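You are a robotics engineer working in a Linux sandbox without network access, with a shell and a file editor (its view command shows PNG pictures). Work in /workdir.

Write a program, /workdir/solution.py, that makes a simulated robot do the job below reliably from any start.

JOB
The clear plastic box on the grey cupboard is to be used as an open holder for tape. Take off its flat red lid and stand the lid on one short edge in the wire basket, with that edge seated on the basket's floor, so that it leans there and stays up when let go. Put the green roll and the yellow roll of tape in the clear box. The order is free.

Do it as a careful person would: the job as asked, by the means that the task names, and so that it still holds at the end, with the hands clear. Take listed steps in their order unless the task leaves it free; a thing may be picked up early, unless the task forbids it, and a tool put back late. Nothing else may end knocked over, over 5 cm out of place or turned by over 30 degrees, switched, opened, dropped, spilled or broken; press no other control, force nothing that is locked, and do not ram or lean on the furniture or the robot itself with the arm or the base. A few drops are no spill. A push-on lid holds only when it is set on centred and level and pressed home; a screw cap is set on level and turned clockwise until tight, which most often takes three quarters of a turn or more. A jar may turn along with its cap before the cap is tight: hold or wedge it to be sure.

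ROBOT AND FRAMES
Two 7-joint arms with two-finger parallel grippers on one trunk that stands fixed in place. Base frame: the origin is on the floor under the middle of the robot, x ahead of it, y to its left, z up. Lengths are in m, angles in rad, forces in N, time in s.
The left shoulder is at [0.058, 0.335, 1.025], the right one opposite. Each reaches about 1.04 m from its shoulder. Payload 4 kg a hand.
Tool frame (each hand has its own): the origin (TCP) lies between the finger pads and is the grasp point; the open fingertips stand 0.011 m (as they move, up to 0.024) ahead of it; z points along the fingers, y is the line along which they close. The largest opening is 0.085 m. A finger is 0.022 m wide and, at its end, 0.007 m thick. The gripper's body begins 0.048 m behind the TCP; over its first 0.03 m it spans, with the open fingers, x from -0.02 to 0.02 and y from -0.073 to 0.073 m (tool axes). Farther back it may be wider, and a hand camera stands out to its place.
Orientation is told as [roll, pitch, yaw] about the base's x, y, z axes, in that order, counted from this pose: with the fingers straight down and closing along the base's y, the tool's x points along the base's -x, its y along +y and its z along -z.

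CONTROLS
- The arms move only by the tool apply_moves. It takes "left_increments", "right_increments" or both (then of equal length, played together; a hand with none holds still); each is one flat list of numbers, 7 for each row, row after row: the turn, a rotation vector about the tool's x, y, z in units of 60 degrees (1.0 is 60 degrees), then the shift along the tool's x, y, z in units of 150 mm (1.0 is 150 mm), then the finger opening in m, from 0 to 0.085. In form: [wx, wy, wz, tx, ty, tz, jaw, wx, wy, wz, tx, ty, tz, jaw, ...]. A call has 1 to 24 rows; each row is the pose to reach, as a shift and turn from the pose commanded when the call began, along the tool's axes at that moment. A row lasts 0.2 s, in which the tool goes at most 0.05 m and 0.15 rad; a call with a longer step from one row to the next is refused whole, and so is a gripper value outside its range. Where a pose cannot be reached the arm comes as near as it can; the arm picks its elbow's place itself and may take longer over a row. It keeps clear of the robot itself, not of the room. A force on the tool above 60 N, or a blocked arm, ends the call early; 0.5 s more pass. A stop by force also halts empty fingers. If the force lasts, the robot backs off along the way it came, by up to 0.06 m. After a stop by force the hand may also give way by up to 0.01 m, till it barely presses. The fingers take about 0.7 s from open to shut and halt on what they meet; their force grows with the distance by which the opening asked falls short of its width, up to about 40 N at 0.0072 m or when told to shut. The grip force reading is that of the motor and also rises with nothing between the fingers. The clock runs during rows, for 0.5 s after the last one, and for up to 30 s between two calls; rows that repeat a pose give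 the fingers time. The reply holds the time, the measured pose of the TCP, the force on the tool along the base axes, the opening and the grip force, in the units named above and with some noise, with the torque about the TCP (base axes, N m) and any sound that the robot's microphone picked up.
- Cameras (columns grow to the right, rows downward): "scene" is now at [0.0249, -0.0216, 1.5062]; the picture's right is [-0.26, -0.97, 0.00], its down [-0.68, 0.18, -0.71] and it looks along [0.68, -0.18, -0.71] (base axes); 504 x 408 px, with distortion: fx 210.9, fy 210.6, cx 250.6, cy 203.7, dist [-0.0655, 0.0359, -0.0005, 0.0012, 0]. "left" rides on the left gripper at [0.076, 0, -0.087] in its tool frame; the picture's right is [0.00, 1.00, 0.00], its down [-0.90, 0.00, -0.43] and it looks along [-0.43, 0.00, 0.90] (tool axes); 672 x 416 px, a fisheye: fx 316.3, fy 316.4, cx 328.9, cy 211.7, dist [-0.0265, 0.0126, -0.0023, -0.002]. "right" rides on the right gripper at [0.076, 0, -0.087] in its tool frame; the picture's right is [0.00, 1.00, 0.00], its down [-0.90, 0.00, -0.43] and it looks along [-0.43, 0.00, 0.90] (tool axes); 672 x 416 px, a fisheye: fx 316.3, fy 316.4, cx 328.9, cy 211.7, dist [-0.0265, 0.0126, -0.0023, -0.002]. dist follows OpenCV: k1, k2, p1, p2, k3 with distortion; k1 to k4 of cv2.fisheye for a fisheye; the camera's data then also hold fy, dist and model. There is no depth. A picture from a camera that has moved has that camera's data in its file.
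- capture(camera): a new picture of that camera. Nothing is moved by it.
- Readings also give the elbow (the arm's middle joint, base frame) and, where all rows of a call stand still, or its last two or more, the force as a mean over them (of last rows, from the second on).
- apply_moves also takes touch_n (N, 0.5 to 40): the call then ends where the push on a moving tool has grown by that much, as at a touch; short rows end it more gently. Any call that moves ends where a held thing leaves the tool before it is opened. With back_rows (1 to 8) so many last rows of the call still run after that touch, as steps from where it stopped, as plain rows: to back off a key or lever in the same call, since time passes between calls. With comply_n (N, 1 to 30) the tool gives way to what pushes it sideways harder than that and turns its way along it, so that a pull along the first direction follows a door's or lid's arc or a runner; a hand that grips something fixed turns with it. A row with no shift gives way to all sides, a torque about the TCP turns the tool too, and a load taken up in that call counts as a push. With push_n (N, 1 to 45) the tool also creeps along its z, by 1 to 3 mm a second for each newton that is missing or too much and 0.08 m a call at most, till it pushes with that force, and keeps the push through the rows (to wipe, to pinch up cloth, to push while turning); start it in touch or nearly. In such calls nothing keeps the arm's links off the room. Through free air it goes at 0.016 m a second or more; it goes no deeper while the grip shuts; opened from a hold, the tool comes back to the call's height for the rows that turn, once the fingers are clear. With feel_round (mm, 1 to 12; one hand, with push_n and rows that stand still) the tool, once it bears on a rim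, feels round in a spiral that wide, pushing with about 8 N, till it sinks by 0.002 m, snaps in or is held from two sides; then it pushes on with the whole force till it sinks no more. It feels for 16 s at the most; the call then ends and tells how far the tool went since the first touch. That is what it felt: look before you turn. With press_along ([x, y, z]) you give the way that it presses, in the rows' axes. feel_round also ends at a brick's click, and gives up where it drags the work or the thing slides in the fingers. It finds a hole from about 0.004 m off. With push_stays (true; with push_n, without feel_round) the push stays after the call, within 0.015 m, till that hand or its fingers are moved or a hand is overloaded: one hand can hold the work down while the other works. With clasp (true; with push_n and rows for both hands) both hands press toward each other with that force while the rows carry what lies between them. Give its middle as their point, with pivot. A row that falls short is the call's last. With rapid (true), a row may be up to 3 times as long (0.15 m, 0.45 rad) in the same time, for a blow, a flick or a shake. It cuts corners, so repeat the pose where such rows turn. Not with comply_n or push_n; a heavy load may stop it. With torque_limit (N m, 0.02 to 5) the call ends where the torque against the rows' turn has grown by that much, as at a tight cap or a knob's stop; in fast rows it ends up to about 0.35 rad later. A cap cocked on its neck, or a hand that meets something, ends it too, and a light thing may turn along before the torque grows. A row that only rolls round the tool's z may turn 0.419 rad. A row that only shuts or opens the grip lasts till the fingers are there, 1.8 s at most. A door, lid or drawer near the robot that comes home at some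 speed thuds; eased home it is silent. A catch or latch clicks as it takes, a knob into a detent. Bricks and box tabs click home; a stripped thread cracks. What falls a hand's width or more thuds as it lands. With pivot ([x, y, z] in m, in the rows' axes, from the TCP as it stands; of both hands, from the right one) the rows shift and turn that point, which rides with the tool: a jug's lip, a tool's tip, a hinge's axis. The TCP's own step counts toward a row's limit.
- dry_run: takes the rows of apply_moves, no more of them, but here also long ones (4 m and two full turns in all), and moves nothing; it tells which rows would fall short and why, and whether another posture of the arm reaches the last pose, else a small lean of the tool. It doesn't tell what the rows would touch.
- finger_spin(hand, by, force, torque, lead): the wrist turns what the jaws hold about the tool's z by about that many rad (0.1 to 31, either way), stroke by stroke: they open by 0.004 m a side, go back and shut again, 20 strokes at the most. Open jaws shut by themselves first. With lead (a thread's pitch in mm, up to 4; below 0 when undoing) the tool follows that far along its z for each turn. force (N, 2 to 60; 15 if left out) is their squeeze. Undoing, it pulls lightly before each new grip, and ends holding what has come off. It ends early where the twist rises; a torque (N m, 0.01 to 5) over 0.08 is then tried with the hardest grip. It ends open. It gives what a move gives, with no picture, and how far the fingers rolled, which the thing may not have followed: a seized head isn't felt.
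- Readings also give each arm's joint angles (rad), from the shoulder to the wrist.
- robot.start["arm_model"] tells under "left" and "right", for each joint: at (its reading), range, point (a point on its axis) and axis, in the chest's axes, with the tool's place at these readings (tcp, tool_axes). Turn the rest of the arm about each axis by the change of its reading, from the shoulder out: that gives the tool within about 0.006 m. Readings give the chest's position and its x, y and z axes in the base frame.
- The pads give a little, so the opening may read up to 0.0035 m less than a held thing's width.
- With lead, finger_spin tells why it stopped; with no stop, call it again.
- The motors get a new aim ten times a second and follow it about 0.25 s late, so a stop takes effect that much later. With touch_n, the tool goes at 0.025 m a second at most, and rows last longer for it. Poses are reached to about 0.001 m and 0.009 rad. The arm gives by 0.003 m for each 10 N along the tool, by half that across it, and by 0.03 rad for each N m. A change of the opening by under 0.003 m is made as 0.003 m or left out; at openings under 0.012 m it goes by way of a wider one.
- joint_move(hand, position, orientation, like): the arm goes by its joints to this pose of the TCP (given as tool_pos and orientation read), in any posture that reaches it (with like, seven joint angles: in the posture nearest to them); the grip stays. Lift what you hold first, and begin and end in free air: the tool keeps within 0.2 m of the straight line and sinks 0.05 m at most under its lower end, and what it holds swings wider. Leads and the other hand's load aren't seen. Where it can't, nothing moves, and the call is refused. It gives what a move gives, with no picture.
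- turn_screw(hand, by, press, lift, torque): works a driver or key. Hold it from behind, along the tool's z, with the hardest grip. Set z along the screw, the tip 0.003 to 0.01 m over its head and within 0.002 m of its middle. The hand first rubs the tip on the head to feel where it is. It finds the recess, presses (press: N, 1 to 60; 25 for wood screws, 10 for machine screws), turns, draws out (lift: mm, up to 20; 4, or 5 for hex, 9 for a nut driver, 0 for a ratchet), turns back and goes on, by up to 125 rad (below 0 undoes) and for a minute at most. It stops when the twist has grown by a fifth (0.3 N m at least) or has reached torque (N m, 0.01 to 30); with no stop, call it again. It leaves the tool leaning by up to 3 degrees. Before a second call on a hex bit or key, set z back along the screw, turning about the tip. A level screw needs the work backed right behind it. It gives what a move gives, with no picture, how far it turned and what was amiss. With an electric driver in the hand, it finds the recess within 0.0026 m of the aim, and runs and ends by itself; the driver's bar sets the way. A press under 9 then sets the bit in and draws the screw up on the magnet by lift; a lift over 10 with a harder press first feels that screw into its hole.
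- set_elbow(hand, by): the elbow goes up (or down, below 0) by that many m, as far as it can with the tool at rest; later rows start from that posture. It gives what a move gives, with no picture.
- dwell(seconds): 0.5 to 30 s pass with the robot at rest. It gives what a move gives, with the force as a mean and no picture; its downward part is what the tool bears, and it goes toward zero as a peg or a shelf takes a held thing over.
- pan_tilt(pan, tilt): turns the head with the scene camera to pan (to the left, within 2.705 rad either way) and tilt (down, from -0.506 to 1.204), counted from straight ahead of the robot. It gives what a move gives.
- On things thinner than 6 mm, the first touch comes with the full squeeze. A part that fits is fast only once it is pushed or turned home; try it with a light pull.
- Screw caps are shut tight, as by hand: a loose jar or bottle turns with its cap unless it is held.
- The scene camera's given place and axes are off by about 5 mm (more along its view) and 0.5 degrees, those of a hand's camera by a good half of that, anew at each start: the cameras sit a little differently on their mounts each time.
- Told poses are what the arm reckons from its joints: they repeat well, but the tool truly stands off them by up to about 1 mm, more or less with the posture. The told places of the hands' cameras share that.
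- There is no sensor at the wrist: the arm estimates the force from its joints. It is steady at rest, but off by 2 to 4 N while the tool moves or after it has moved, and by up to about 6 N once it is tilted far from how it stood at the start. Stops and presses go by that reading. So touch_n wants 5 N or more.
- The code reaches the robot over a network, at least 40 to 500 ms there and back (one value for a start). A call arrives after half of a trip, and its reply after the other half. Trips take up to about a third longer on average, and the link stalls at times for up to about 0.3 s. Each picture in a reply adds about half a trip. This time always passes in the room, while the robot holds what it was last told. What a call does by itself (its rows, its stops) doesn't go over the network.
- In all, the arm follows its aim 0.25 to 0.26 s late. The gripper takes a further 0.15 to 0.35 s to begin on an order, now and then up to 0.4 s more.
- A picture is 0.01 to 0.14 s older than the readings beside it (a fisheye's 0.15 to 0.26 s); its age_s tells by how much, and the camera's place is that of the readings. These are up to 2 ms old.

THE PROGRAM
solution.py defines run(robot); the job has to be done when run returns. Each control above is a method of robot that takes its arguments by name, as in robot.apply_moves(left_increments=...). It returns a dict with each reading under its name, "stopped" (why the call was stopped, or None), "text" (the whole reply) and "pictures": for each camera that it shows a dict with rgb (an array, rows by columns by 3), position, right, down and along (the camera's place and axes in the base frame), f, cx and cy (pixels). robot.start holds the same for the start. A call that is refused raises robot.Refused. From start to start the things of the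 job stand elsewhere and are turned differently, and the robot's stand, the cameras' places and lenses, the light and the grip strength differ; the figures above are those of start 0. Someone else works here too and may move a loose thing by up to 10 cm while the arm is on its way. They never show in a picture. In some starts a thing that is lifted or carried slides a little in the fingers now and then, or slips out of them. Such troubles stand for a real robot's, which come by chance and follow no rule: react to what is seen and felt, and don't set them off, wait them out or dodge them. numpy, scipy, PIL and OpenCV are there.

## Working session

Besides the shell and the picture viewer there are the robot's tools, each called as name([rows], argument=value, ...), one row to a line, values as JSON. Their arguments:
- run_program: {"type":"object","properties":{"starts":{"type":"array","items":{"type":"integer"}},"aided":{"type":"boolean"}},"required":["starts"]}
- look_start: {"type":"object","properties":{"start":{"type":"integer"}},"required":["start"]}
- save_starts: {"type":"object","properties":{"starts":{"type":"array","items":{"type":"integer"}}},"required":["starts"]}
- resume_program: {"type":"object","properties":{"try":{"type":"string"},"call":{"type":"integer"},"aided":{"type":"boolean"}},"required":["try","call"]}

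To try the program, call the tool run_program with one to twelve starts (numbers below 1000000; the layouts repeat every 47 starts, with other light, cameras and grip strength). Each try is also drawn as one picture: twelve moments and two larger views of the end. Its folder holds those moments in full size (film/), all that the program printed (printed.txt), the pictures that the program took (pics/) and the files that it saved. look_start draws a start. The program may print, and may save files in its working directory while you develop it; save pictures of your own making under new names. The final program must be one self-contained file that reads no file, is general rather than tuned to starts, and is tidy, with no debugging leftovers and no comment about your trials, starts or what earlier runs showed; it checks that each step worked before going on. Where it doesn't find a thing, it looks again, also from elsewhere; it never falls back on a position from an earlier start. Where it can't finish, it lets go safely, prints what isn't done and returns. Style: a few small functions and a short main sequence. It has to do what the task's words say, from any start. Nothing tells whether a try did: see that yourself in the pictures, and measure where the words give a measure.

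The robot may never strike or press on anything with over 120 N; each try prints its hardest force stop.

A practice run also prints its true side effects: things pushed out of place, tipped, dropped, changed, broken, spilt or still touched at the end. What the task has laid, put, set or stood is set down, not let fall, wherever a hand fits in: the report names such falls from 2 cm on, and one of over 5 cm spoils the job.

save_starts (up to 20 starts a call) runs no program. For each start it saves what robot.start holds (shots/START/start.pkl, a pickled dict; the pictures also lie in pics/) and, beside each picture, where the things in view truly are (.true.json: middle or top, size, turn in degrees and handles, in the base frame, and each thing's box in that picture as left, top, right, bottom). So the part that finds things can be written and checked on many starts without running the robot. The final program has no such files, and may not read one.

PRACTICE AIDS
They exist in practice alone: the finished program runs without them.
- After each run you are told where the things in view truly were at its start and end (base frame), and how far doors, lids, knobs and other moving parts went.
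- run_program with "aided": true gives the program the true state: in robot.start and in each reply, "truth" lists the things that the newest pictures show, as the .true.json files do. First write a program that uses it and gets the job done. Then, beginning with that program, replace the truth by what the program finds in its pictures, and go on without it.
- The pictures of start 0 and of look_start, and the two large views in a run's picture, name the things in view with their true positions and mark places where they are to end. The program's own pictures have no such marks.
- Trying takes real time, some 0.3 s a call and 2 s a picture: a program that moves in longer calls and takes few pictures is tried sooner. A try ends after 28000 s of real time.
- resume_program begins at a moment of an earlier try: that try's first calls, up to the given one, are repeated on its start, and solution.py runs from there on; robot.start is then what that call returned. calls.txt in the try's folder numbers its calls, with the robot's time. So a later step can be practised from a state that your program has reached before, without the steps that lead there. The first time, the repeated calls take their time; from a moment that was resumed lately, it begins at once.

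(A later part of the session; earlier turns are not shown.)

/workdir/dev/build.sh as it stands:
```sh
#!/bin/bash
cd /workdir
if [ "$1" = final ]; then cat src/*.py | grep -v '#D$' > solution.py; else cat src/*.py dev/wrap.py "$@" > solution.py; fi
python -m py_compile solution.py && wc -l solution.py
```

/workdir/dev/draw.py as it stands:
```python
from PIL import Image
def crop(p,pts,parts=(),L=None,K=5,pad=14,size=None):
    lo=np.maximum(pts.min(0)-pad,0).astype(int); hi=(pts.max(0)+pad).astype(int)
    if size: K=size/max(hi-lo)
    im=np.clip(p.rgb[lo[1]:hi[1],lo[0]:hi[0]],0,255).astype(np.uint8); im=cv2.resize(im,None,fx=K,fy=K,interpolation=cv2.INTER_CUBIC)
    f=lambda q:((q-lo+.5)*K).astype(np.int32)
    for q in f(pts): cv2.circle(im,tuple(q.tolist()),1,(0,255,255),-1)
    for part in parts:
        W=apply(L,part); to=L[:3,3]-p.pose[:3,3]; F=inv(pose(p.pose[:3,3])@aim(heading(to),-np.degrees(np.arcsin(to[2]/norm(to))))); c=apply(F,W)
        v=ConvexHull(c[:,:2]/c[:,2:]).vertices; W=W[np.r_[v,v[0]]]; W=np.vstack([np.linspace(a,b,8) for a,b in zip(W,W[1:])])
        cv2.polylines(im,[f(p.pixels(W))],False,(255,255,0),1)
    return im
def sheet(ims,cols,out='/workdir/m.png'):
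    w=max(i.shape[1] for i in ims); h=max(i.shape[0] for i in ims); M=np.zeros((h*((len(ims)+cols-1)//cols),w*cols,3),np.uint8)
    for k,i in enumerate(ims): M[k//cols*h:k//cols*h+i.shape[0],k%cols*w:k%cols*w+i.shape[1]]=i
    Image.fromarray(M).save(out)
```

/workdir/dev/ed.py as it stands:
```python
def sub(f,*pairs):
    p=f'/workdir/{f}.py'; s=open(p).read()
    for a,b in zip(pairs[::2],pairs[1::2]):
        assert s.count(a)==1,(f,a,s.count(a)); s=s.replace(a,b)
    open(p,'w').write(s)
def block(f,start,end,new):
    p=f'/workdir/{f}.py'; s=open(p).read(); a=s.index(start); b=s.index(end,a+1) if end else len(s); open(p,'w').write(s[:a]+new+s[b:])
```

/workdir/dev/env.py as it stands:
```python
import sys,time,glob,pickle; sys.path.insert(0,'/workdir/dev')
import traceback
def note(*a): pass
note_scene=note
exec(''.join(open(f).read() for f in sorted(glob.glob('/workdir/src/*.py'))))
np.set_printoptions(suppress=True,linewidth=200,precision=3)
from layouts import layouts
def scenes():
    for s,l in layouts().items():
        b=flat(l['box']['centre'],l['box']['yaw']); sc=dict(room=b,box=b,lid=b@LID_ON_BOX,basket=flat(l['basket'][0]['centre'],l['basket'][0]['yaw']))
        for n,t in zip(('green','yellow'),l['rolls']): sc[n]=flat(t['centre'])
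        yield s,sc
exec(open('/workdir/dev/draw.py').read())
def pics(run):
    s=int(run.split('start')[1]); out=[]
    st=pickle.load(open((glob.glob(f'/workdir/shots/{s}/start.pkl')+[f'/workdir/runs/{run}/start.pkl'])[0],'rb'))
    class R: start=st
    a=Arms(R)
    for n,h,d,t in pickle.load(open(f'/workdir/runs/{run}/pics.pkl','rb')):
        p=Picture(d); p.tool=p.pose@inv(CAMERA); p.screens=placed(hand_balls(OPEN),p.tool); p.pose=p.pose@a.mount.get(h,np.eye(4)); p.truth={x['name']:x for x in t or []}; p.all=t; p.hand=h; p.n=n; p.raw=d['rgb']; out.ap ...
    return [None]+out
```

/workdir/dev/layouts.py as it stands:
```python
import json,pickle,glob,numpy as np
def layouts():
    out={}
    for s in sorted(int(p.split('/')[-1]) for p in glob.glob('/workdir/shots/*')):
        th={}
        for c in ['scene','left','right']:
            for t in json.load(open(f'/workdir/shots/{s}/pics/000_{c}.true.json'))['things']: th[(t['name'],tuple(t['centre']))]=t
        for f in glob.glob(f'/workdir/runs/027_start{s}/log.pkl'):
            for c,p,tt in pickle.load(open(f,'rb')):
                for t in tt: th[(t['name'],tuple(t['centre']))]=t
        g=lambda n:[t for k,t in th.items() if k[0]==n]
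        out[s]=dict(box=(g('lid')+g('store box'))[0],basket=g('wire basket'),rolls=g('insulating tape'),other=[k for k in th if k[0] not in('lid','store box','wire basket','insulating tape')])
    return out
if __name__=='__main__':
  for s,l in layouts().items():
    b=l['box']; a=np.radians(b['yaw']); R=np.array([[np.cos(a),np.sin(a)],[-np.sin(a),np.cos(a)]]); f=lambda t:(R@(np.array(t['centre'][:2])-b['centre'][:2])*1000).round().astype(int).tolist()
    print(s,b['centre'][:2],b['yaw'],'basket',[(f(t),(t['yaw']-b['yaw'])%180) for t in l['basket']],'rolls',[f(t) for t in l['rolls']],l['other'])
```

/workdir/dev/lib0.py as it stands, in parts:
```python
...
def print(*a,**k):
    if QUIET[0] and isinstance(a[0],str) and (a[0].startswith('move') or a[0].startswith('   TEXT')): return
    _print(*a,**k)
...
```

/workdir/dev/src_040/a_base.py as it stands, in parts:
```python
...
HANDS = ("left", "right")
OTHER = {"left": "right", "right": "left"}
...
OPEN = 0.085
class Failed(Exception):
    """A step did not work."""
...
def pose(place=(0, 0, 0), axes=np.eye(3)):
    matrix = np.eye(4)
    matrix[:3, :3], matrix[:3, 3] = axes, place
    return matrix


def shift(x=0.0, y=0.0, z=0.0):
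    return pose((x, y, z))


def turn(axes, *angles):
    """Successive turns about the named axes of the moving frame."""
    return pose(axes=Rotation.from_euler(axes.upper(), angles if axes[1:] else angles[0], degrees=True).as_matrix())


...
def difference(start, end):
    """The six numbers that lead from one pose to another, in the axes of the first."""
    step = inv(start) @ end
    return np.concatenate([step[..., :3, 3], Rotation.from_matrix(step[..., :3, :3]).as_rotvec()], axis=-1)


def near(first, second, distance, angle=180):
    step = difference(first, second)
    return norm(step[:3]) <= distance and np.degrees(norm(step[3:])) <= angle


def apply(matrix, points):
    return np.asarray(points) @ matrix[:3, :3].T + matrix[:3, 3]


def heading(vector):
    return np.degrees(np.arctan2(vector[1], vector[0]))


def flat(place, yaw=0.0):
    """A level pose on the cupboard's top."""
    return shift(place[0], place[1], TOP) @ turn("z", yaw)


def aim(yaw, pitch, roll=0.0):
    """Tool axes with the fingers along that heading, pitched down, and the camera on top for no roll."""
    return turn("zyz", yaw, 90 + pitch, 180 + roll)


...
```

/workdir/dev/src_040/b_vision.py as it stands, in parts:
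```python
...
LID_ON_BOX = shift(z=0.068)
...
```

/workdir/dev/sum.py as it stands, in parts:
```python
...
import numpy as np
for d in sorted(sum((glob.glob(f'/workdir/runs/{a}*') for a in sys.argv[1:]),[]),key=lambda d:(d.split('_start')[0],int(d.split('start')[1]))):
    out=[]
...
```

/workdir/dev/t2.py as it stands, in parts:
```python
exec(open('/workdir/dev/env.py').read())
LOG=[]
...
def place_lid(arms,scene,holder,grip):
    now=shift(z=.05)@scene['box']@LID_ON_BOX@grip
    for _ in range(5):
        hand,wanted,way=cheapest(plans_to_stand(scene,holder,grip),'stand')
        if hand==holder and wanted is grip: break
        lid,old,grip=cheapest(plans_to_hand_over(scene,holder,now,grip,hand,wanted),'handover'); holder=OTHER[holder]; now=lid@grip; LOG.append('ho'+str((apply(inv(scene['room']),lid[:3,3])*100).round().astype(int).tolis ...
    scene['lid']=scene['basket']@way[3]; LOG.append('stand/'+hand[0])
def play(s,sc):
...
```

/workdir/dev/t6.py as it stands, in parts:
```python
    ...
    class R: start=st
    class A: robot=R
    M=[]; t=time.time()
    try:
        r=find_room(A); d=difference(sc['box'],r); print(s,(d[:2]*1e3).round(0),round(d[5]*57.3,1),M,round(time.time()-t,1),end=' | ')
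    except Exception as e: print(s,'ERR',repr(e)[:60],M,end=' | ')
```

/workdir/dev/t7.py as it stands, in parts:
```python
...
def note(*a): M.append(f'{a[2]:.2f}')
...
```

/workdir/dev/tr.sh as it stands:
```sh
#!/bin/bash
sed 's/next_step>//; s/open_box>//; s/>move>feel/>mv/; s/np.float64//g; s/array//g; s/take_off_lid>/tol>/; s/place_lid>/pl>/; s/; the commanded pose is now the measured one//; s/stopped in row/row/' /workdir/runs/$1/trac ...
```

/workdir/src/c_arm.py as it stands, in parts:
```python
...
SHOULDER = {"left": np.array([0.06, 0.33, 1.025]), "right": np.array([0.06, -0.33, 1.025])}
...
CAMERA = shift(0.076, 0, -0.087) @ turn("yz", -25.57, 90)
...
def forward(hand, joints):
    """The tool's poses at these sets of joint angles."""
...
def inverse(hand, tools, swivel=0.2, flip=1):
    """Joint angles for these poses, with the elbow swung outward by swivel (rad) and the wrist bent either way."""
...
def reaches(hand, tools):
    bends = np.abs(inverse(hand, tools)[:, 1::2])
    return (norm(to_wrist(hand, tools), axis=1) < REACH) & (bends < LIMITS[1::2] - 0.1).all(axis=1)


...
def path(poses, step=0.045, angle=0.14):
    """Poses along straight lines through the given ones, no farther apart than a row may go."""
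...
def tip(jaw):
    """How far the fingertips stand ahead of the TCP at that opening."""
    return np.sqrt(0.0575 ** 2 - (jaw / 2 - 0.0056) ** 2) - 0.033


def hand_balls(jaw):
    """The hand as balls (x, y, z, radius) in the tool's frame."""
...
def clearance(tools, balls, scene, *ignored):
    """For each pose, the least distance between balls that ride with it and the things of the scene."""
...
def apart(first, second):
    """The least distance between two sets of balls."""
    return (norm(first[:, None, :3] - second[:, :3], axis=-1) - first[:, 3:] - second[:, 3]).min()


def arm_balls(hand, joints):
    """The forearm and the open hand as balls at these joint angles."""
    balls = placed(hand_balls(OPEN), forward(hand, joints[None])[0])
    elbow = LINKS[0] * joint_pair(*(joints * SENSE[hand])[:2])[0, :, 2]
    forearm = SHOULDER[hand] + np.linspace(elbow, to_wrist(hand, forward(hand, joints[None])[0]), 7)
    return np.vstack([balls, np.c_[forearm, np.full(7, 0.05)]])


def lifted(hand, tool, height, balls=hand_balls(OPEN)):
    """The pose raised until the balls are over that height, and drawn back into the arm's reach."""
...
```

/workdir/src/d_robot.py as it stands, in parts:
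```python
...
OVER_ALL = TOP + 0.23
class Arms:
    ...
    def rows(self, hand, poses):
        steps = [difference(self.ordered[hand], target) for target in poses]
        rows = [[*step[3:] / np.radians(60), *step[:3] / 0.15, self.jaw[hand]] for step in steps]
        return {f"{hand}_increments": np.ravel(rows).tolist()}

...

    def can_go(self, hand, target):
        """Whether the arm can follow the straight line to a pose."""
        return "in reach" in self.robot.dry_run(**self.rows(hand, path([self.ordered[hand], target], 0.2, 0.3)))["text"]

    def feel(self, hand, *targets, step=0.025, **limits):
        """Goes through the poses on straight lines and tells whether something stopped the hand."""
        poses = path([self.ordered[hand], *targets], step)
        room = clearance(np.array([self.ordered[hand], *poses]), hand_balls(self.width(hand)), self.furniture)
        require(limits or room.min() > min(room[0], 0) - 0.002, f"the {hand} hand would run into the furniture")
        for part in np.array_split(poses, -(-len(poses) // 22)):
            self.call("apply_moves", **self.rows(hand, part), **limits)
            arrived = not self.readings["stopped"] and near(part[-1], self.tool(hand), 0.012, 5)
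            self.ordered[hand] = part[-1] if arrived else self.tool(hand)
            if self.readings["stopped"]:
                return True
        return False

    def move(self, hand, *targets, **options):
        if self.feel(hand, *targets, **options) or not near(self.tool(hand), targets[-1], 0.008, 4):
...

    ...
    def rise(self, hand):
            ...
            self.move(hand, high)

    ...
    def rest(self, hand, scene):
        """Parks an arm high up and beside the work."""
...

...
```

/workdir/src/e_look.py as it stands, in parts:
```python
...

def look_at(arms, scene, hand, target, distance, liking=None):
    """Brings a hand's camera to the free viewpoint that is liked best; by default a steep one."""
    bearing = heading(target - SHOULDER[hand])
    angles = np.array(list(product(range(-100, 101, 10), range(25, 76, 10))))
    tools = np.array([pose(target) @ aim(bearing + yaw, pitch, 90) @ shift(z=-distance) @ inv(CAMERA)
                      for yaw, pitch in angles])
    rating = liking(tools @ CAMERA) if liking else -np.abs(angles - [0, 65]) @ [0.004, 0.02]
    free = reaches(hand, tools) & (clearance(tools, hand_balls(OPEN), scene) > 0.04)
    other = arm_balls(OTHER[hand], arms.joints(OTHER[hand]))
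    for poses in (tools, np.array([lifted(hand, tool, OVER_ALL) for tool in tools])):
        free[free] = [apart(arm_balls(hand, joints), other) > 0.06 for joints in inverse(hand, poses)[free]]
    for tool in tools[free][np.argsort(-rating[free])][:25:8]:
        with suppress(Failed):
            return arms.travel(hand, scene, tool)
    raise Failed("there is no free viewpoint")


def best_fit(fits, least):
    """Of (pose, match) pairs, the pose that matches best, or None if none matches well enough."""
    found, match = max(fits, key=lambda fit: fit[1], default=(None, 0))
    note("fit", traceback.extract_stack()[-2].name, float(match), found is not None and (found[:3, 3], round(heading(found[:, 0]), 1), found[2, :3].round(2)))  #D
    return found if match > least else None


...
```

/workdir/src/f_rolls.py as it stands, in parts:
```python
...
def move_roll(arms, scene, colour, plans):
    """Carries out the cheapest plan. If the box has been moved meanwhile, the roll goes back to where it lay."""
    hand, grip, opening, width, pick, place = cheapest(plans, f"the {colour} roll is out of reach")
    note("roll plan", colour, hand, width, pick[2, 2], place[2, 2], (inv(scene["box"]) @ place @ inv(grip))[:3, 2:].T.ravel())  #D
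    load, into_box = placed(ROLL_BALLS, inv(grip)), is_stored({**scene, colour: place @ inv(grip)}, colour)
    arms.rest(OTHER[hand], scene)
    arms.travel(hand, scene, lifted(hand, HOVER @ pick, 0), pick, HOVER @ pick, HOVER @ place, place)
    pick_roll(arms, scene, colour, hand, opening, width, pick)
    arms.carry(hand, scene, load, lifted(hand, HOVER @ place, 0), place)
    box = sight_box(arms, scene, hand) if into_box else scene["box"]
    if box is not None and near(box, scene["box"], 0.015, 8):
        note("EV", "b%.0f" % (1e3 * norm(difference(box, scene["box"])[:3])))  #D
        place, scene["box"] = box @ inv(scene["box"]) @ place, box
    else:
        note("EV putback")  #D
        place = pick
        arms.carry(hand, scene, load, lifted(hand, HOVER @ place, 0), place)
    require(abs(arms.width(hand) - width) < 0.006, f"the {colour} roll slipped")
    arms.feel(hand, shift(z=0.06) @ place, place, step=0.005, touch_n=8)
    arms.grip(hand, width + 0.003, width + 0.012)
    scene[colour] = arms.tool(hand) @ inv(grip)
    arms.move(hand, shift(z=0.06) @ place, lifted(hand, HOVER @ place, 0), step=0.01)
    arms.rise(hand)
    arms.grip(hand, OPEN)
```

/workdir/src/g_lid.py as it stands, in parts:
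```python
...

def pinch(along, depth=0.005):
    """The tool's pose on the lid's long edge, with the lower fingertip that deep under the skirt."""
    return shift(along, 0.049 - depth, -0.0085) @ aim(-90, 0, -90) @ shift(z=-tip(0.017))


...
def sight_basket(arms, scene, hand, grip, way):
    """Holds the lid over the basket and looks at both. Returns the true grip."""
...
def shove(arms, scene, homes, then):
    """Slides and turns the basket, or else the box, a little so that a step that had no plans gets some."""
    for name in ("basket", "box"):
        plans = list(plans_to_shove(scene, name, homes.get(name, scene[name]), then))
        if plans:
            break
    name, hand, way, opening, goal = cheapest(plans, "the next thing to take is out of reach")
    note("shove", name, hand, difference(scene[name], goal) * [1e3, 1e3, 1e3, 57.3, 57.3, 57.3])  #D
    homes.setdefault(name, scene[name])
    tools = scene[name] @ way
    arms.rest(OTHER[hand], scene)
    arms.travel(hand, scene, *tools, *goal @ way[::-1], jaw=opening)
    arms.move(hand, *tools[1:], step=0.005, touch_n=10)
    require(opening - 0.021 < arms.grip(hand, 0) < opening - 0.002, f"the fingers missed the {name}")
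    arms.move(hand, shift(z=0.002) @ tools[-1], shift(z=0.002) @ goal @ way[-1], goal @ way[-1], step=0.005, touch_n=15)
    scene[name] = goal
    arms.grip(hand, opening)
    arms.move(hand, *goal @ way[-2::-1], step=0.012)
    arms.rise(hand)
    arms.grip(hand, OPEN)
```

```bash
cd /workdir; python dev/sum.py 041 | cut -c1-420; for s in 3 20; do dev/tr.sh 041_start$s 330 | grep -B22 -m1 TROUBLE | grep -v 'fit f\|picture'; done; grep -h '# open' runs/041*/trace.txt
```

```text
041_start0 PEEL(0,T,-2N,0.017) g4/2 g3/3 !!there is no free viewpoint !!there is no free viewpoint !!there is no free viewpoint !!there is no free viewpoint !!there is no free viewpoint !!there is no free viewpoint !!there is no free viewpoint !!there is no free viewpoint !!there is no free viewpoint !!the lid does not stay up STOP@96:set_down:the force on the tool change missing {'basket'} missing {'basket'} missing
041_start1 y/l b0 shove box left REFUSED@51 REFUSED@52 REFUSED@54 REFUSED@55 REFUSED@57 REFUSED@58 REFUSED@60 REFUSED@61 !!there is no free viewpoint y/l b0 PEEL(0,T,-15N,0.017) PEEL(-0.001,T,-9N,0.017) PEEL(-0.002,T,-2N,0.017) g3/1 g2/2 g3/2 !!there is no free viewpoint !!there is no free viewpoint !!there is no free viewpoint !!there is no free viewpoint !!there is no free viewpoint !!there is no free viewpoint !!t
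041_start3 PEEL(0,T,-9N,0.017) !!the left hand did not get there: out of reach STOP@39:set_down:the force on the tool change missing {'box'} missing {'box'} missing {'box'} !!not found: box missing {'box'} missing {'box'} missing {'box'} !!not found: box
041_start4 PEEL(0,T,-1N,0.017) g3/1 g2/1 g8/1 g5/0 g3/1 s[36,-13,20,-121,7,-11] o[40,-13,20,-120,17,-6] g4/5 g3/1 s[36,-13,20,-120,7,-11] o[35,-13,20,-121,7,-11] g/l b8 y/l b9
041_start20 PEEL(0,T,-11N,0.017) !!the left hand did not get there: out of reach STOP@41:set_down:the force on the tool change PEEL(0,F,-9N,0.017) !!the left hand did not get there: out of reach STOP@85:set_down:the force on the tool change
041_start30 PEEL(0,T,-1N,0.017) g2/0 g3/2 g3/1 g3/1 g1/0 s[37,-15,19,-121,8,-11] o[38,-14,19,-121,9,-10] g/r b6 y/r b2
     = lid [0.835, -0.109, 0.866] y40.0 t12 [0.847, 0.884]
20 t49.0 tol>travel>rise>mv left p[0.7009,0.0602,1.0443] F[-1.2,-0.9,-0.4] w0.0851 g0.1
21 t53.7 tol>travel>swing left p[0.753,-0.0525,1.095] F[0.0,1.9,0.2] w0.0851 g0.1
22 t55.4 tol>travel>grip left p[0.753,-0.0525,1.095] F[-0.1,2.1,0.2] w0.0301 g0.0
23 t57.9 tol>travel>mv left p[0.7533,-0.0525,0.8863] F[-2.3,-0.1,0.3] w0.0301 g0.1
# open 0.208 -0.025 off [ 2.7389 -1.4867 -2.1682  1.863   0.1108  0.1799]
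28 t63.3 tol>peel_off>mv left p[0.7745,-0.075,0.8804] F[-0.8,-1.2,-0.8] w0.0301 g0.1
29 t65.0 tol>peel_off>grip left p[0.7746,-0.0744,0.88] F[-2.0,0.4,-1.9] w0.0168 g36.1
30 t67.9 tol>peel_off>feel left p[0.7767,-0.0767,0.8955] F[-2.3,3.5,-11.0] w0.0173 g35.4 X{'heard': 'pop'}
     = store box [0.833, -0.106, 0.847] y40.0 t12 [0.807, 0.887]
     = lid [0.837, -0.112, 0.88] y40.0 t12 [0.861, 0.9]
# PEEL 0 0.028 True -9.444 0.017
31 t69.6 tol>peel_off>feel left p[0.7761,-0.0758,0.8926] F[-1.9,3.3,-7.3] w0.0168 g35.8
     = store box [0.833, -0.106, 0.844] y40.0 t12 [0.805, 0.884]
     = lid [0.837, -0.111, 0.878] y40.0 t12 [0.859, 0.897]
32 t71.5 tol>peel_off>grip left p[0.7768,-0.0761,0.8955] F[-1.4,-0.4,3.0] w0.0301 g0.0
     = store box [0.831, -0.104, 0.837] y40.0 t11 [0.798, 0.875]
     = lid [0.84, -0.114, 0.87] y43.0 t21 [0.844, 0.896]
33 t73.1 tol>peel_off>mv left p[0.7753,-0.0752,0.8925] F[-2.6,0.7,-2.1] w0.0301 g0.2
# TROUBLE the left hand did not get there: out of reach
     = lid [0.84, -0.154, 0.869] y38.0 t21 [0.844, 0.894]
22 t58.0 tol>travel>rise>mv left p[0.7152,0.032,1.0443] F[-2.2,1.2,-0.7] w0.0852 g0.1
23 t64.6 tol>travel>swing left p[0.7628,-0.099,1.0862] F[-1.8,0.0,-0.7] w0.0852 g0.0
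24 t66.6 tol>travel>grip left p[0.7628,-0.0989,1.0864] F[-1.7,0.0,-0.6] w0.0304 g0.0
25 t68.8 tol>travel>mv left p[0.7629,-0.0983,0.9046] F[-2.5,-0.4,-0.8] w0.0304 g0.1
# open 0.358 -0.025 off [ 1.4823 -0.5189 -0.1399  0.8636 -0.1793 -0.6923]
30 t73.8 tol>peel_off>mv left p[0.7824,-0.1194,0.8941] F[-2.3,0.2,-0.2] w0.0304 g0.0
31 t75.2 tol>peel_off>grip left p[0.7826,-0.1192,0.8942] F[-2.5,0.2,0.0] w0.0168 g41.5
32 t78.0 tol>peel_off>feel left p[0.786,-0.1236,0.9089] F[-3.8,4.1,-10.2] w0.0168 g41.8 X{'heard': 'pop'}
     = store box [0.837, -0.15, 0.851] y38.0 t21 [0.806, 0.896]
     = lid [0.844, -0.159, 0.883] y38.0 t21 [0.857, 0.91]
# PEEL 0 0.028 True -10.907 0.017
33 t79.6 tol>peel_off>feel left p[0.7841,-0.1213,0.9066] F[-1.0,2.8,-8.5] w0.0168 g42.1
     = store box [0.835, -0.148, 0.849] y38.0 t21 [0.804, 0.894]
     = lid [0.842, -0.157, 0.882] y38.0 t21 [0.856, 0.908]
34 t81.5 tol>peel_off>grip left p[0.7833,-0.1214,0.9074] F[-3.4,1.4,0.2] w0.0295 g0.0
     = store box [0.834, -0.147, 0.842] y38.0 t21 [0.797, 0.887]
     = lid [0.842, -0.157, 0.874] y38.0 t21 [0.848, 0.9]
35 t82.3 tol>peel_off>mv left p[0.7831,-0.1207,0.9067] F[-3.2,0.0,1.0] w0.0295 g0.6
# TROUBLE the left hand did not get there: out of reach
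# open 0.208 -0.025 off [ 2.3056 -1.8577 -1.9991  2.6114 -0.195  -0.0642]
# open 0.208 -0.025 off [ 1.7995 -1.7832 -2.1007  2.2509  0.0607  0.264 ]
# open 0.358 -0.025 off [ 1.4823 -0.5189 -0.1399  0.8636 -0.1793 -0.6923]
# open 0.208 -0.025 off [ 1.2326 -1.0599 -0.0589  2.6333 -0.164  -0.2706]
# open 0.208 -0.025 off [ 2.7389 -1.4867 -2.1682  1.863   0.1108  0.1799]
# open 0.208 -0.025 off [ 3.5454 -0.5216  0.6488  1.599   0.1124 -0.1849]
# open 0.208 -0.025 off [ 2.5305 -1.4715 -0.8746  1.9984  0.5184  0.2761]
```

```bash
cd /workdir && cat > dev/t9.py <<'EOF'
exec(open('/workdir/dev/env.py').read())
import re
for d in sorted(sum((glob.glob(f'/workdir/runs/{a}*') for a in sys.argv[1:]),[])):
    fits=[]; out=[]
    for l in open(d+'/trace.txt'):
        l=l.replace('np.float64','').replace('array','')
        m=re.search(r'= lid (\[.*?\]) y(\S+) t(\d+)',l)
        if m: c=np.array(eval(m[1])); yaw=float(m[2]); t=float(m[3])
        if l.startswith('# fit follow'): fits.append(eval(l[l.index('('):]))
        if l.startswith('# open'):
            ang=np.degrees(np.arcsin(float(l.split()[2]))); yaw=yaw if -90<yaw<135 else yaw+180
            T=pose(c)@turn('zx',yaw,t)@shift(z=0.0085)
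            nom=flat(fits[-2][0],fits[-2][1])@shift(0,-0.038)@turn('x',ang)@shift(0,0.038)@LID_ON_BOX
            out.append(f"\n   nominal{apply(inv(T),nom[:3,3]).round(4)*1e3} y{fits[-2][1]-yaw:.1f} close{apply(inv(T),fits[-1][0]).round(4)*1e3} y{fits[-1][1]-yaw:.1f}")
        m=re.search(r'peel_off>grip left p(\[.*?\]).* w(\S+)',l)
        if m and float(m[2])<0.025:
            T2=pose(c)@turn('zx',yaw,t)@shift(z=0.0085); p=apply(inv(T2),eval(m[1])); out.append(f"depth {49-1e3*(p[1]-tip(0.017)):.1f} z{1e3*p[2]+8.5:.1f}")
        if l.startswith('# PEEL'): out.append('→'+l.split()[5][:5])
    print(d[-11:],*out)
EOF
python dev/t9.py 041; Q=1 dev/tr.sh 041_start1 200 | sed -n '/^4[5-9] /,/^66 /p' | grep -v '=\|#' | head -30;  Q=1 dev/tr.sh 041_start0 200 | grep -B5 -m1 TROUBLE
```

```text
/041_start0 
   nominal[-0.   2.3 -0.4] y0.4 close[ 2.2  0.5 -2.4] y0.3 depth 4.1 z0.5 →-1.52
/041_start1 
   nominal[-0.7 -0.8  0.3] y0.2 close[ 1.1 -2.5 -1.8] y0.5 depth 7.1 z0.7 →-15.1 depth 5.1 z0.3 →-9.06 depth 5.2 z-0.1 →-1.59
041_start20 
   nominal[-0.6 -0.1  0.2] y0.7 close[ 0.8 -0.6  0.1] y0.0 depth 5.8 z1.0 →-10.9 
   nominal[ 0.5 -0.6 -0.8] y0.4 close[ 1.7 -1.7 -0.9] y0.1 depth 6.5 z2.1 →-9.45
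/041_start3 
   nominal[-0.9 -0.3  0.2] y0.3 close[ 1.8 -1.8 -2. ] y0.5 depth 6.6 z0.1 →-9.44
041_start30 
   nominal[-2.5  0.3 -1. ] y0.7 close[ 1.1 -0.2 -0.4] y0.5 depth 5.3 z1.6 →-0.67
/041_start4 
   nominal[-1.1  2.1 -0.3] y-0.1 close[ 1.4  0.5 -1.2] y0.3 depth 4.4 z1.0 →-0.74
45 t107.9 shove>grip left p[0.6239,0.4704,0.8225] F[-1.6,-0.3,2.8] w0.0775 g33.5 q[0.3,1.2,0.2,1.3,-2.1,-1.4,0.7]
46 t110.2 shove>mv left p[0.593,0.4614,0.8227] F[1.4,0.6,0.1] w0.0775 g33.8 q[0.5,1.1,0.2,1.8,-1.7,-1.0,0.3]
47 t111.6 shove>grip left p[0.5932,0.4612,0.8213] F[0.6,1.5,-1.0] w0.0853 g0.0 q[0.5,1.1,0.2,1.8,-1.7,-1.0,0.3]
48 t114.2 shove>mv left p[0.5736,0.4121,0.9] F[-0.9,0.7,-1.8] w0.0853 g0.0 q[0.6,0.9,0.2,1.9,-1.9,-1.1,0.5]
49 t116.0 shove>rise>mv left p[0.5734,0.4121,1.0495] F[-0.8,2.0,-2.4] w0.0853 g0.0 q[0.6,0.6,0.2,1.8,-1.9,-1.3,0.8]
50 t117.0 shove>grip left p[0.5735,0.4119,1.0487] F[-0.5,1.9,-2.3] w0.0853 g0.0 q[0.6,0.6,0.2,1.8,-1.9,-1.3,0.8]
51 joint_move survey>look_at>travel>swing REFUSED it found no way there; nothing moved
52 joint_move survey>look_at>travel>swing REFUSED it found no way there; nothing moved
53 tNone survey>look_at>travel>swing>can_go right right hand would fall short: row 1, 2, 3, 4 (row 1: the arm would meet the other arm; short by 0.023 m and 0.07 rad; no clear posture reaches the last
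54 joint_move survey>look_at>travel>swing REFUSED it found no way there; nothing moved
55 joint_move survey>look_at>travel>swing REFUSED it found no way there; nothing moved
56 tNone survey>look_at>travel>swing>can_go right right hand would fall short: row 2, 3, 4 (row 2: the arm would meet the other arm; short by 0.059 m and 0.192 rad; no clear posture reaches the last p
57 joint_move survey>look_at>travel>swing REFUSED it found no way there; nothing moved
58 joint_move survey>look_at>travel>swing REFUSED it found no way there; nothing moved
59 tNone survey>look_at>travel>swing>can_go right right hand would fall short: row 2, 3, 4, 5 (row 2: the arm would meet the other arm; short by 0.026 m and 0.105 rad; no clear posture reaches the las
60 joint_move survey>look_at>travel>swing REFUSED it found no way there; nothing moved
61 joint_move survey>look_at>travel>swing REFUSED it found no way there; nothing moved
62 tNone survey>look_at>travel>swing>can_go right right hand would fall short: row 3, 4, 5 (row 3: the arm would meet the other arm; short by 0.031 m and 0.14 rad; no clear posture reaches the last po
63 t126.2 let_go>rest>swing left p[0.3145,0.7867,1.1473] F[1.0,1.3,-1.1] w0.0853 g0.2 q[-1.0,0.2,0.0,1.3,-0.0,1.2,0.0]
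64 t127.2 let_go>grip left p[0.3148,0.7864,1.1475] F[1.0,1.3,-1.1] w0.0853 g0.0 q[-1.0,0.2,0.0,1.3,-0.0,1.2,0.0]
65 t128.2 let_go>grip right p[0.4684,-0.0051,1.1477] F[1.0,0.1,-0.1] w0.0853 g0.1 q[0.7,0.2,-0.0,1.3,-0.0,1.2,0.0]
66 t133.2 survey>look_at>travel>swing right p[0.4566,0.1719,1.0445] F[0.4,1.4,0.1] w0.0853 g0.1 q[0.6,0.4,-0.5,1.8,1.2,0.2,-1.1]
57 t106.5 pl>rest>swing left p[0.5571,0.4873,1.1474] F[-1.1,0.1,-0.8] w0.0848 g0.0 q[-0.3,0.2,0.0,1.3,-0.0,1.3,0.0]
58 t107.3 pl>sight_basket>carry>mv right p[0.6262,-0.1155,0.9868] F[-1.3,-2.5,2.9] w0.0164 g39.7 q[-0.3,0.9,-0.2,1.5,1.9,-1.3,-1.6]
59 tNone pl>sight_basket>carry>can_go right every row is in reach
60 t111.3 pl>sight_basket>carry>mv right p[0.9366,0.0706,1.0459] F[-0.5,-3.5,-2.1] w0.0164 g40.1 q[0.9,1.3,1.0,0.9,-0.5,-0.2,-0.6]
     = lid [0.991, 0.084, 1.001] y-139.0 t83 [0.907, 1.094]
# TROUBLE there is no free viewpoint
```

```bash
cd /workdir && ls runs/040_start3; sed -n '74,76p;83p' runs/040_start3/calls.txt | cut -c1-300; cat > /tmp/t.py <<'EOF'
exec(open('/workdir/dev/env.py').read())
import re
for d in sorted(glob.glob('/workdir/runs/04[01]*')):
    q={}; P={}; low=[]
    for l in open(d+'/trace.txt'):
        m=re.search(r' (left|right) p(\[.*?\]).* q(\[[^]]*\])',l)
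        if m:
            q[m[1]]=np.array(eval(m[3])); P[m[1]]=np.array(eval(m[2]))
            if len(q)==2:
                B=[arm_balls(h,q[h])+np.r_[P[h]-forward(h,q[h][None])[0,:3,3],0] for h in HANDS]
                g=apart(*B)
                if 'meet the other' in l: print('  MEET',d[-11:],l.split()[0],round(g,3))
                elif 'look_at' in l: low.append(round(float(g),3))
    print(d[-11:],sorted(low)[:4])
EOF
python /tmp/t.py
```

```text
calls.txt
film
film.png
pics
pics.pkl
printed.txt
solution.py
start.pkl
trace.txt
74 145.3 s apply_moves
75 149.4 s apply_moves
76 151.3 s apply_moves
83 163.5 s apply_moves
/040_start0 [0.25, 0.254, 0.254, 0.256]
/040_start1 [-0.029, -0.008, 0.115, 0.12]
040_start20 [0.176, 0.18, 0.18, 0.182]
  MEET /040_start3 74 0.023
  MEET /040_start3 81 0.018
  MEET /040_start3 83 0.018
  MEET /040_start3 86 0.017
  MEET /040_start3 88 0.017
  MEET /040_start3 91 0.017
/040_start3 [0.234, 0.237]
  MEET 040_start30 59 0.035
  MEET 040_start30 70 -0.02
  MEET 040_start30 77 -0.004
040_start30 [0.035, 0.251, 0.257]
/040_start4 [0.026, 0.026, 0.027, 0.03]
/040_start5 [0.113, 0.115, 0.116, 0.116]
/040_start6 [0.023, 0.045, 0.056, 0.056]
/040_start7 [0.072, 0.073, 0.091, 0.094]
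/040_start8 [0.112, 0.114, 0.173, 0.177]
/041_start0 [0.176, 0.177, 0.179, 0.18]
/041_start1 [0.065, 0.066, 0.076, 0.076]
041_start20 [0.214, 0.219, 0.279, 0.28]
/041_start3 [0.178, 0.179, 0.182, 0.184]
041_start30 [0.091, 0.094, 0.14, 0.253]
/041_start4 [0.051, 0.06, 0.062, 0.067]
```

```bash
cd /workdir && cat > /tmp/e.py <<'EOF'
exec(open('/workdir/dev/ed.py').read())
block('src/e_look','def look_at','def best_fit','''def look_at(arms, scene, hand, target, distance, liking=None):
    """Brings a hand's camera to the free viewpoint that is liked best; by default a steep one."""
    bearing, other = heading(target - SHOULDER[hand]), arm_balls(OTHER[hand], arms.joints(OTHER[hand]))
    views = np.array(list(product(range(-100, 101, 10), range(25, 76, 10), (0, 0.05, 0.1))))
    tools = np.array([pose(target) @ aim(bearing + yaw, pitch, 90) @ shift(z=-distance - more) @ inv(CAMERA)
                      for yaw, pitch, more in views])
    rating = (liking(tools @ CAMERA) if liking else -np.abs(views - [0, 65, 0]) @ [0.004, 0.02, 0]) - 4 * views[:, 2]
    free = reaches(hand, tools) & (clearance(tools, hand_balls(OPEN), scene) > 0.04)
    gaps = np.zeros(len(tools))
    for i in np.flatnonzero(free):
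        postures = inverse(hand, np.array([tools[i], lifted(hand, tools[i], OVER_ALL)]))
        gaps[i] = min(0.06, *(apart(arm_balls(hand, joints), other) for joints in postures))
    for i in [i for i in np.argsort(-rating - 15 * gaps) if gaps[i] > 0.025][:25:8]:
        note("VIEW", views[i], rating[i], gaps[i])  #D
        with suppress(Failed):
            return arms.travel(hand, scene, tools[i])
    raise Failed("there is no free viewpoint")


''')
sub('src/d_robot','''            arrived = not self.readings["stopped"] and near(part[-1], self.tool(hand), 0.012, 5)
            self.ordered[hand] = part[-1] if arrived else self.tool(hand)
''','''            self.ordered[hand] = self.last_order(hand, part)
''','''    def can_go(self''','''    def last_order(self, hand, poses):
        """The pose that the arm keeps aiming at after a call with these rows."""
        if "on the row's line" in self.readings["text"]:
            line = path([self.ordered[hand], *poses], 0.0005)
            return line[norm(difference(self.tool(hand), line) * [1, 1, 1, 0.05, 0.05, 0.05], axis=1).argmin()]
        return self.tool(hand) if self.readings["stopped"] or "out of reach" in self.readings["text"] else poses[-1]

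    def can_go(self''')
sub('src/g_lid','depth=0.005','depth=0.0043','''    arms.move(hand, *goal @ way[-2::-1], step=0.012)
    arms.rise(hand)
''','''    arms.move(hand, *goal @ way[-2::-1], step=0.012)
    arms.rest(hand, scene)
''')
sub('src/f_rolls','''    arms.rise(hand)
''','''    arms.rest(hand, scene)
''')
sub('dev/t2','''    scene['lid']=scene['basket']@way[3];''','''    class A:
        def joints(s,h): return inverse(h,s.t[None])[0]
        def carry(s,h,sc,load,t,*a): s.t=t
        def tool(s,h): return s.t
        def travel(s,*a): pass
        def picture(s,*a): raise StopIteration
    globals()['note']=lambda *a: LOG.append(f'V{a[1]}{a[2]:.2f}/{a[3]:.3f}') if a[0]=='VIEW' else None
    with suppress(StopIteration): sight_basket(A(),scene,hand,grip,way)
    scene['lid']=scene['basket']@way[3];''')
EOF
python /tmp/e.py; grep -h -o "commanded pose[^X]*" runs/04*/trace.txt | sort | uniq -c;  python dev/t2.py 2>&1 | sed 's/ store.*//; s/ .*stand/ /' | tr -s ' ' | paste - - 
```

```text
      1 commanded pose is now the measured on 
      2 commanded pose is now the measured one
      4 commanded pose is now the measured one 
      4 commanded pose is now the measured one'}
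      1 commanded pose now lies on the 
      2 commanded pose now lies on the row's line, as far along as the tool g 
      9 commanded pose now lies on the row's line, as far along as the tool go 
      1 commanded pose now lies on the row's line, as far along as the tool got
      1 commanded pose now lies on the row's line, as far along as the tool got 
     10 commanded pose now lies on the row's line, as far along as the tool got"}
0 /r	1 /l
2 /r	3 /r
4 /l	5 /r
6 /r	7 /r
8 /l	9 /r
10 /l	11 /r
12 /r	13 /r
14 /l	15 /l
16 /l	17 /r
18 /r	19 /l
20 /r	21 /r
22 /l	23 /r
24 /r	25 /r
26 /l	27 /r
28 /r	29 /r
30 /l	31 /r
32 /r	33 /r
```

```bash
cd /workdir && python dev/t2.py > /tmp/o.txt 2>&1; sed 's/ store.*//; s/ .* V/ /' /tmp/o.txt | tr -s ' ' | paste - - 
```

```text
0 [-40. 45. 0.]1.39/0.051 stand/r	1 [-20. 35. 0.05]0.82/0.044 stand/l
2 [-40. 45. 0.]1.31/0.060 stand/r	3 [-40. 25. 0.1]0.62/0.053 stand/r
4 [30. 35. 0.]1.27/0.060 stand/l	5 [-30. 45. 0.]1.50/0.060 stand/r
6 [-50. 35. 0.05]1.01/0.055 stand/r	7 [-50. 45. 0.]1.49/0.060 stand/r
8 [10. 45. 0.]1.50/0.060 stand/l	9 [-60. 35. 0.05]1.03/0.060 stand/r
10 [30. 35. 0.]1.26/0.058 stand/l	11 [-50. 25. 0.05]0.90/0.058 stand/r
12 [-50. 45. 0.]1.46/0.060 stand/r	13 [-50. 45. 0.]1.50/0.060 stand/r
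14 [30. 35. 0.]1.27/0.059 stand/l	15 [ 0. 35. 0.]1.31/0.060 stand/l
16 [10. 25. 0.1]0.83/0.060 stand/l	17 [30. 55. 0.1]0.80/0.046 stand/r
18 [40. 55. 0.1]0.89/0.058 stand/r	19 [40. 55. 0.]1.49/0.060 stand/l
20 [10. 35. 0.]1.31/0.060 stand/r	21 [-40. 35. 0.]1.29/0.049 stand/r
22 [30. 35. 0.]1.28/0.060 stand/l	23 [-40. 35. 0.]1.29/0.060 stand/r
24 [-60. 45. 0.]1.49/0.060 stand/r	25 [-50. 35. 0.]1.43/0.060 stand/r
26 [20. 45. 0.]1.48/0.060 stand/l	27 [-30. 45. 0.]1.30/0.060 stand/r
28 [-20. 35. 0.]1.31/0.060 stand/r	29 [-40. 35. 0.]1.33/0.060 stand/r
30 [40. 45. 0.]1.49/0.060 stand/l	31 [-40. 25. 0.]1.25/0.060 stand/r
32 [-40. 45. 0.]1.47/0.060 stand/r	33 [-50. 45. 0.]1.31/0.060 stand/r
```

```bash
cd /workdir && dev/build.sh
```

```text
1290 solution.py
```

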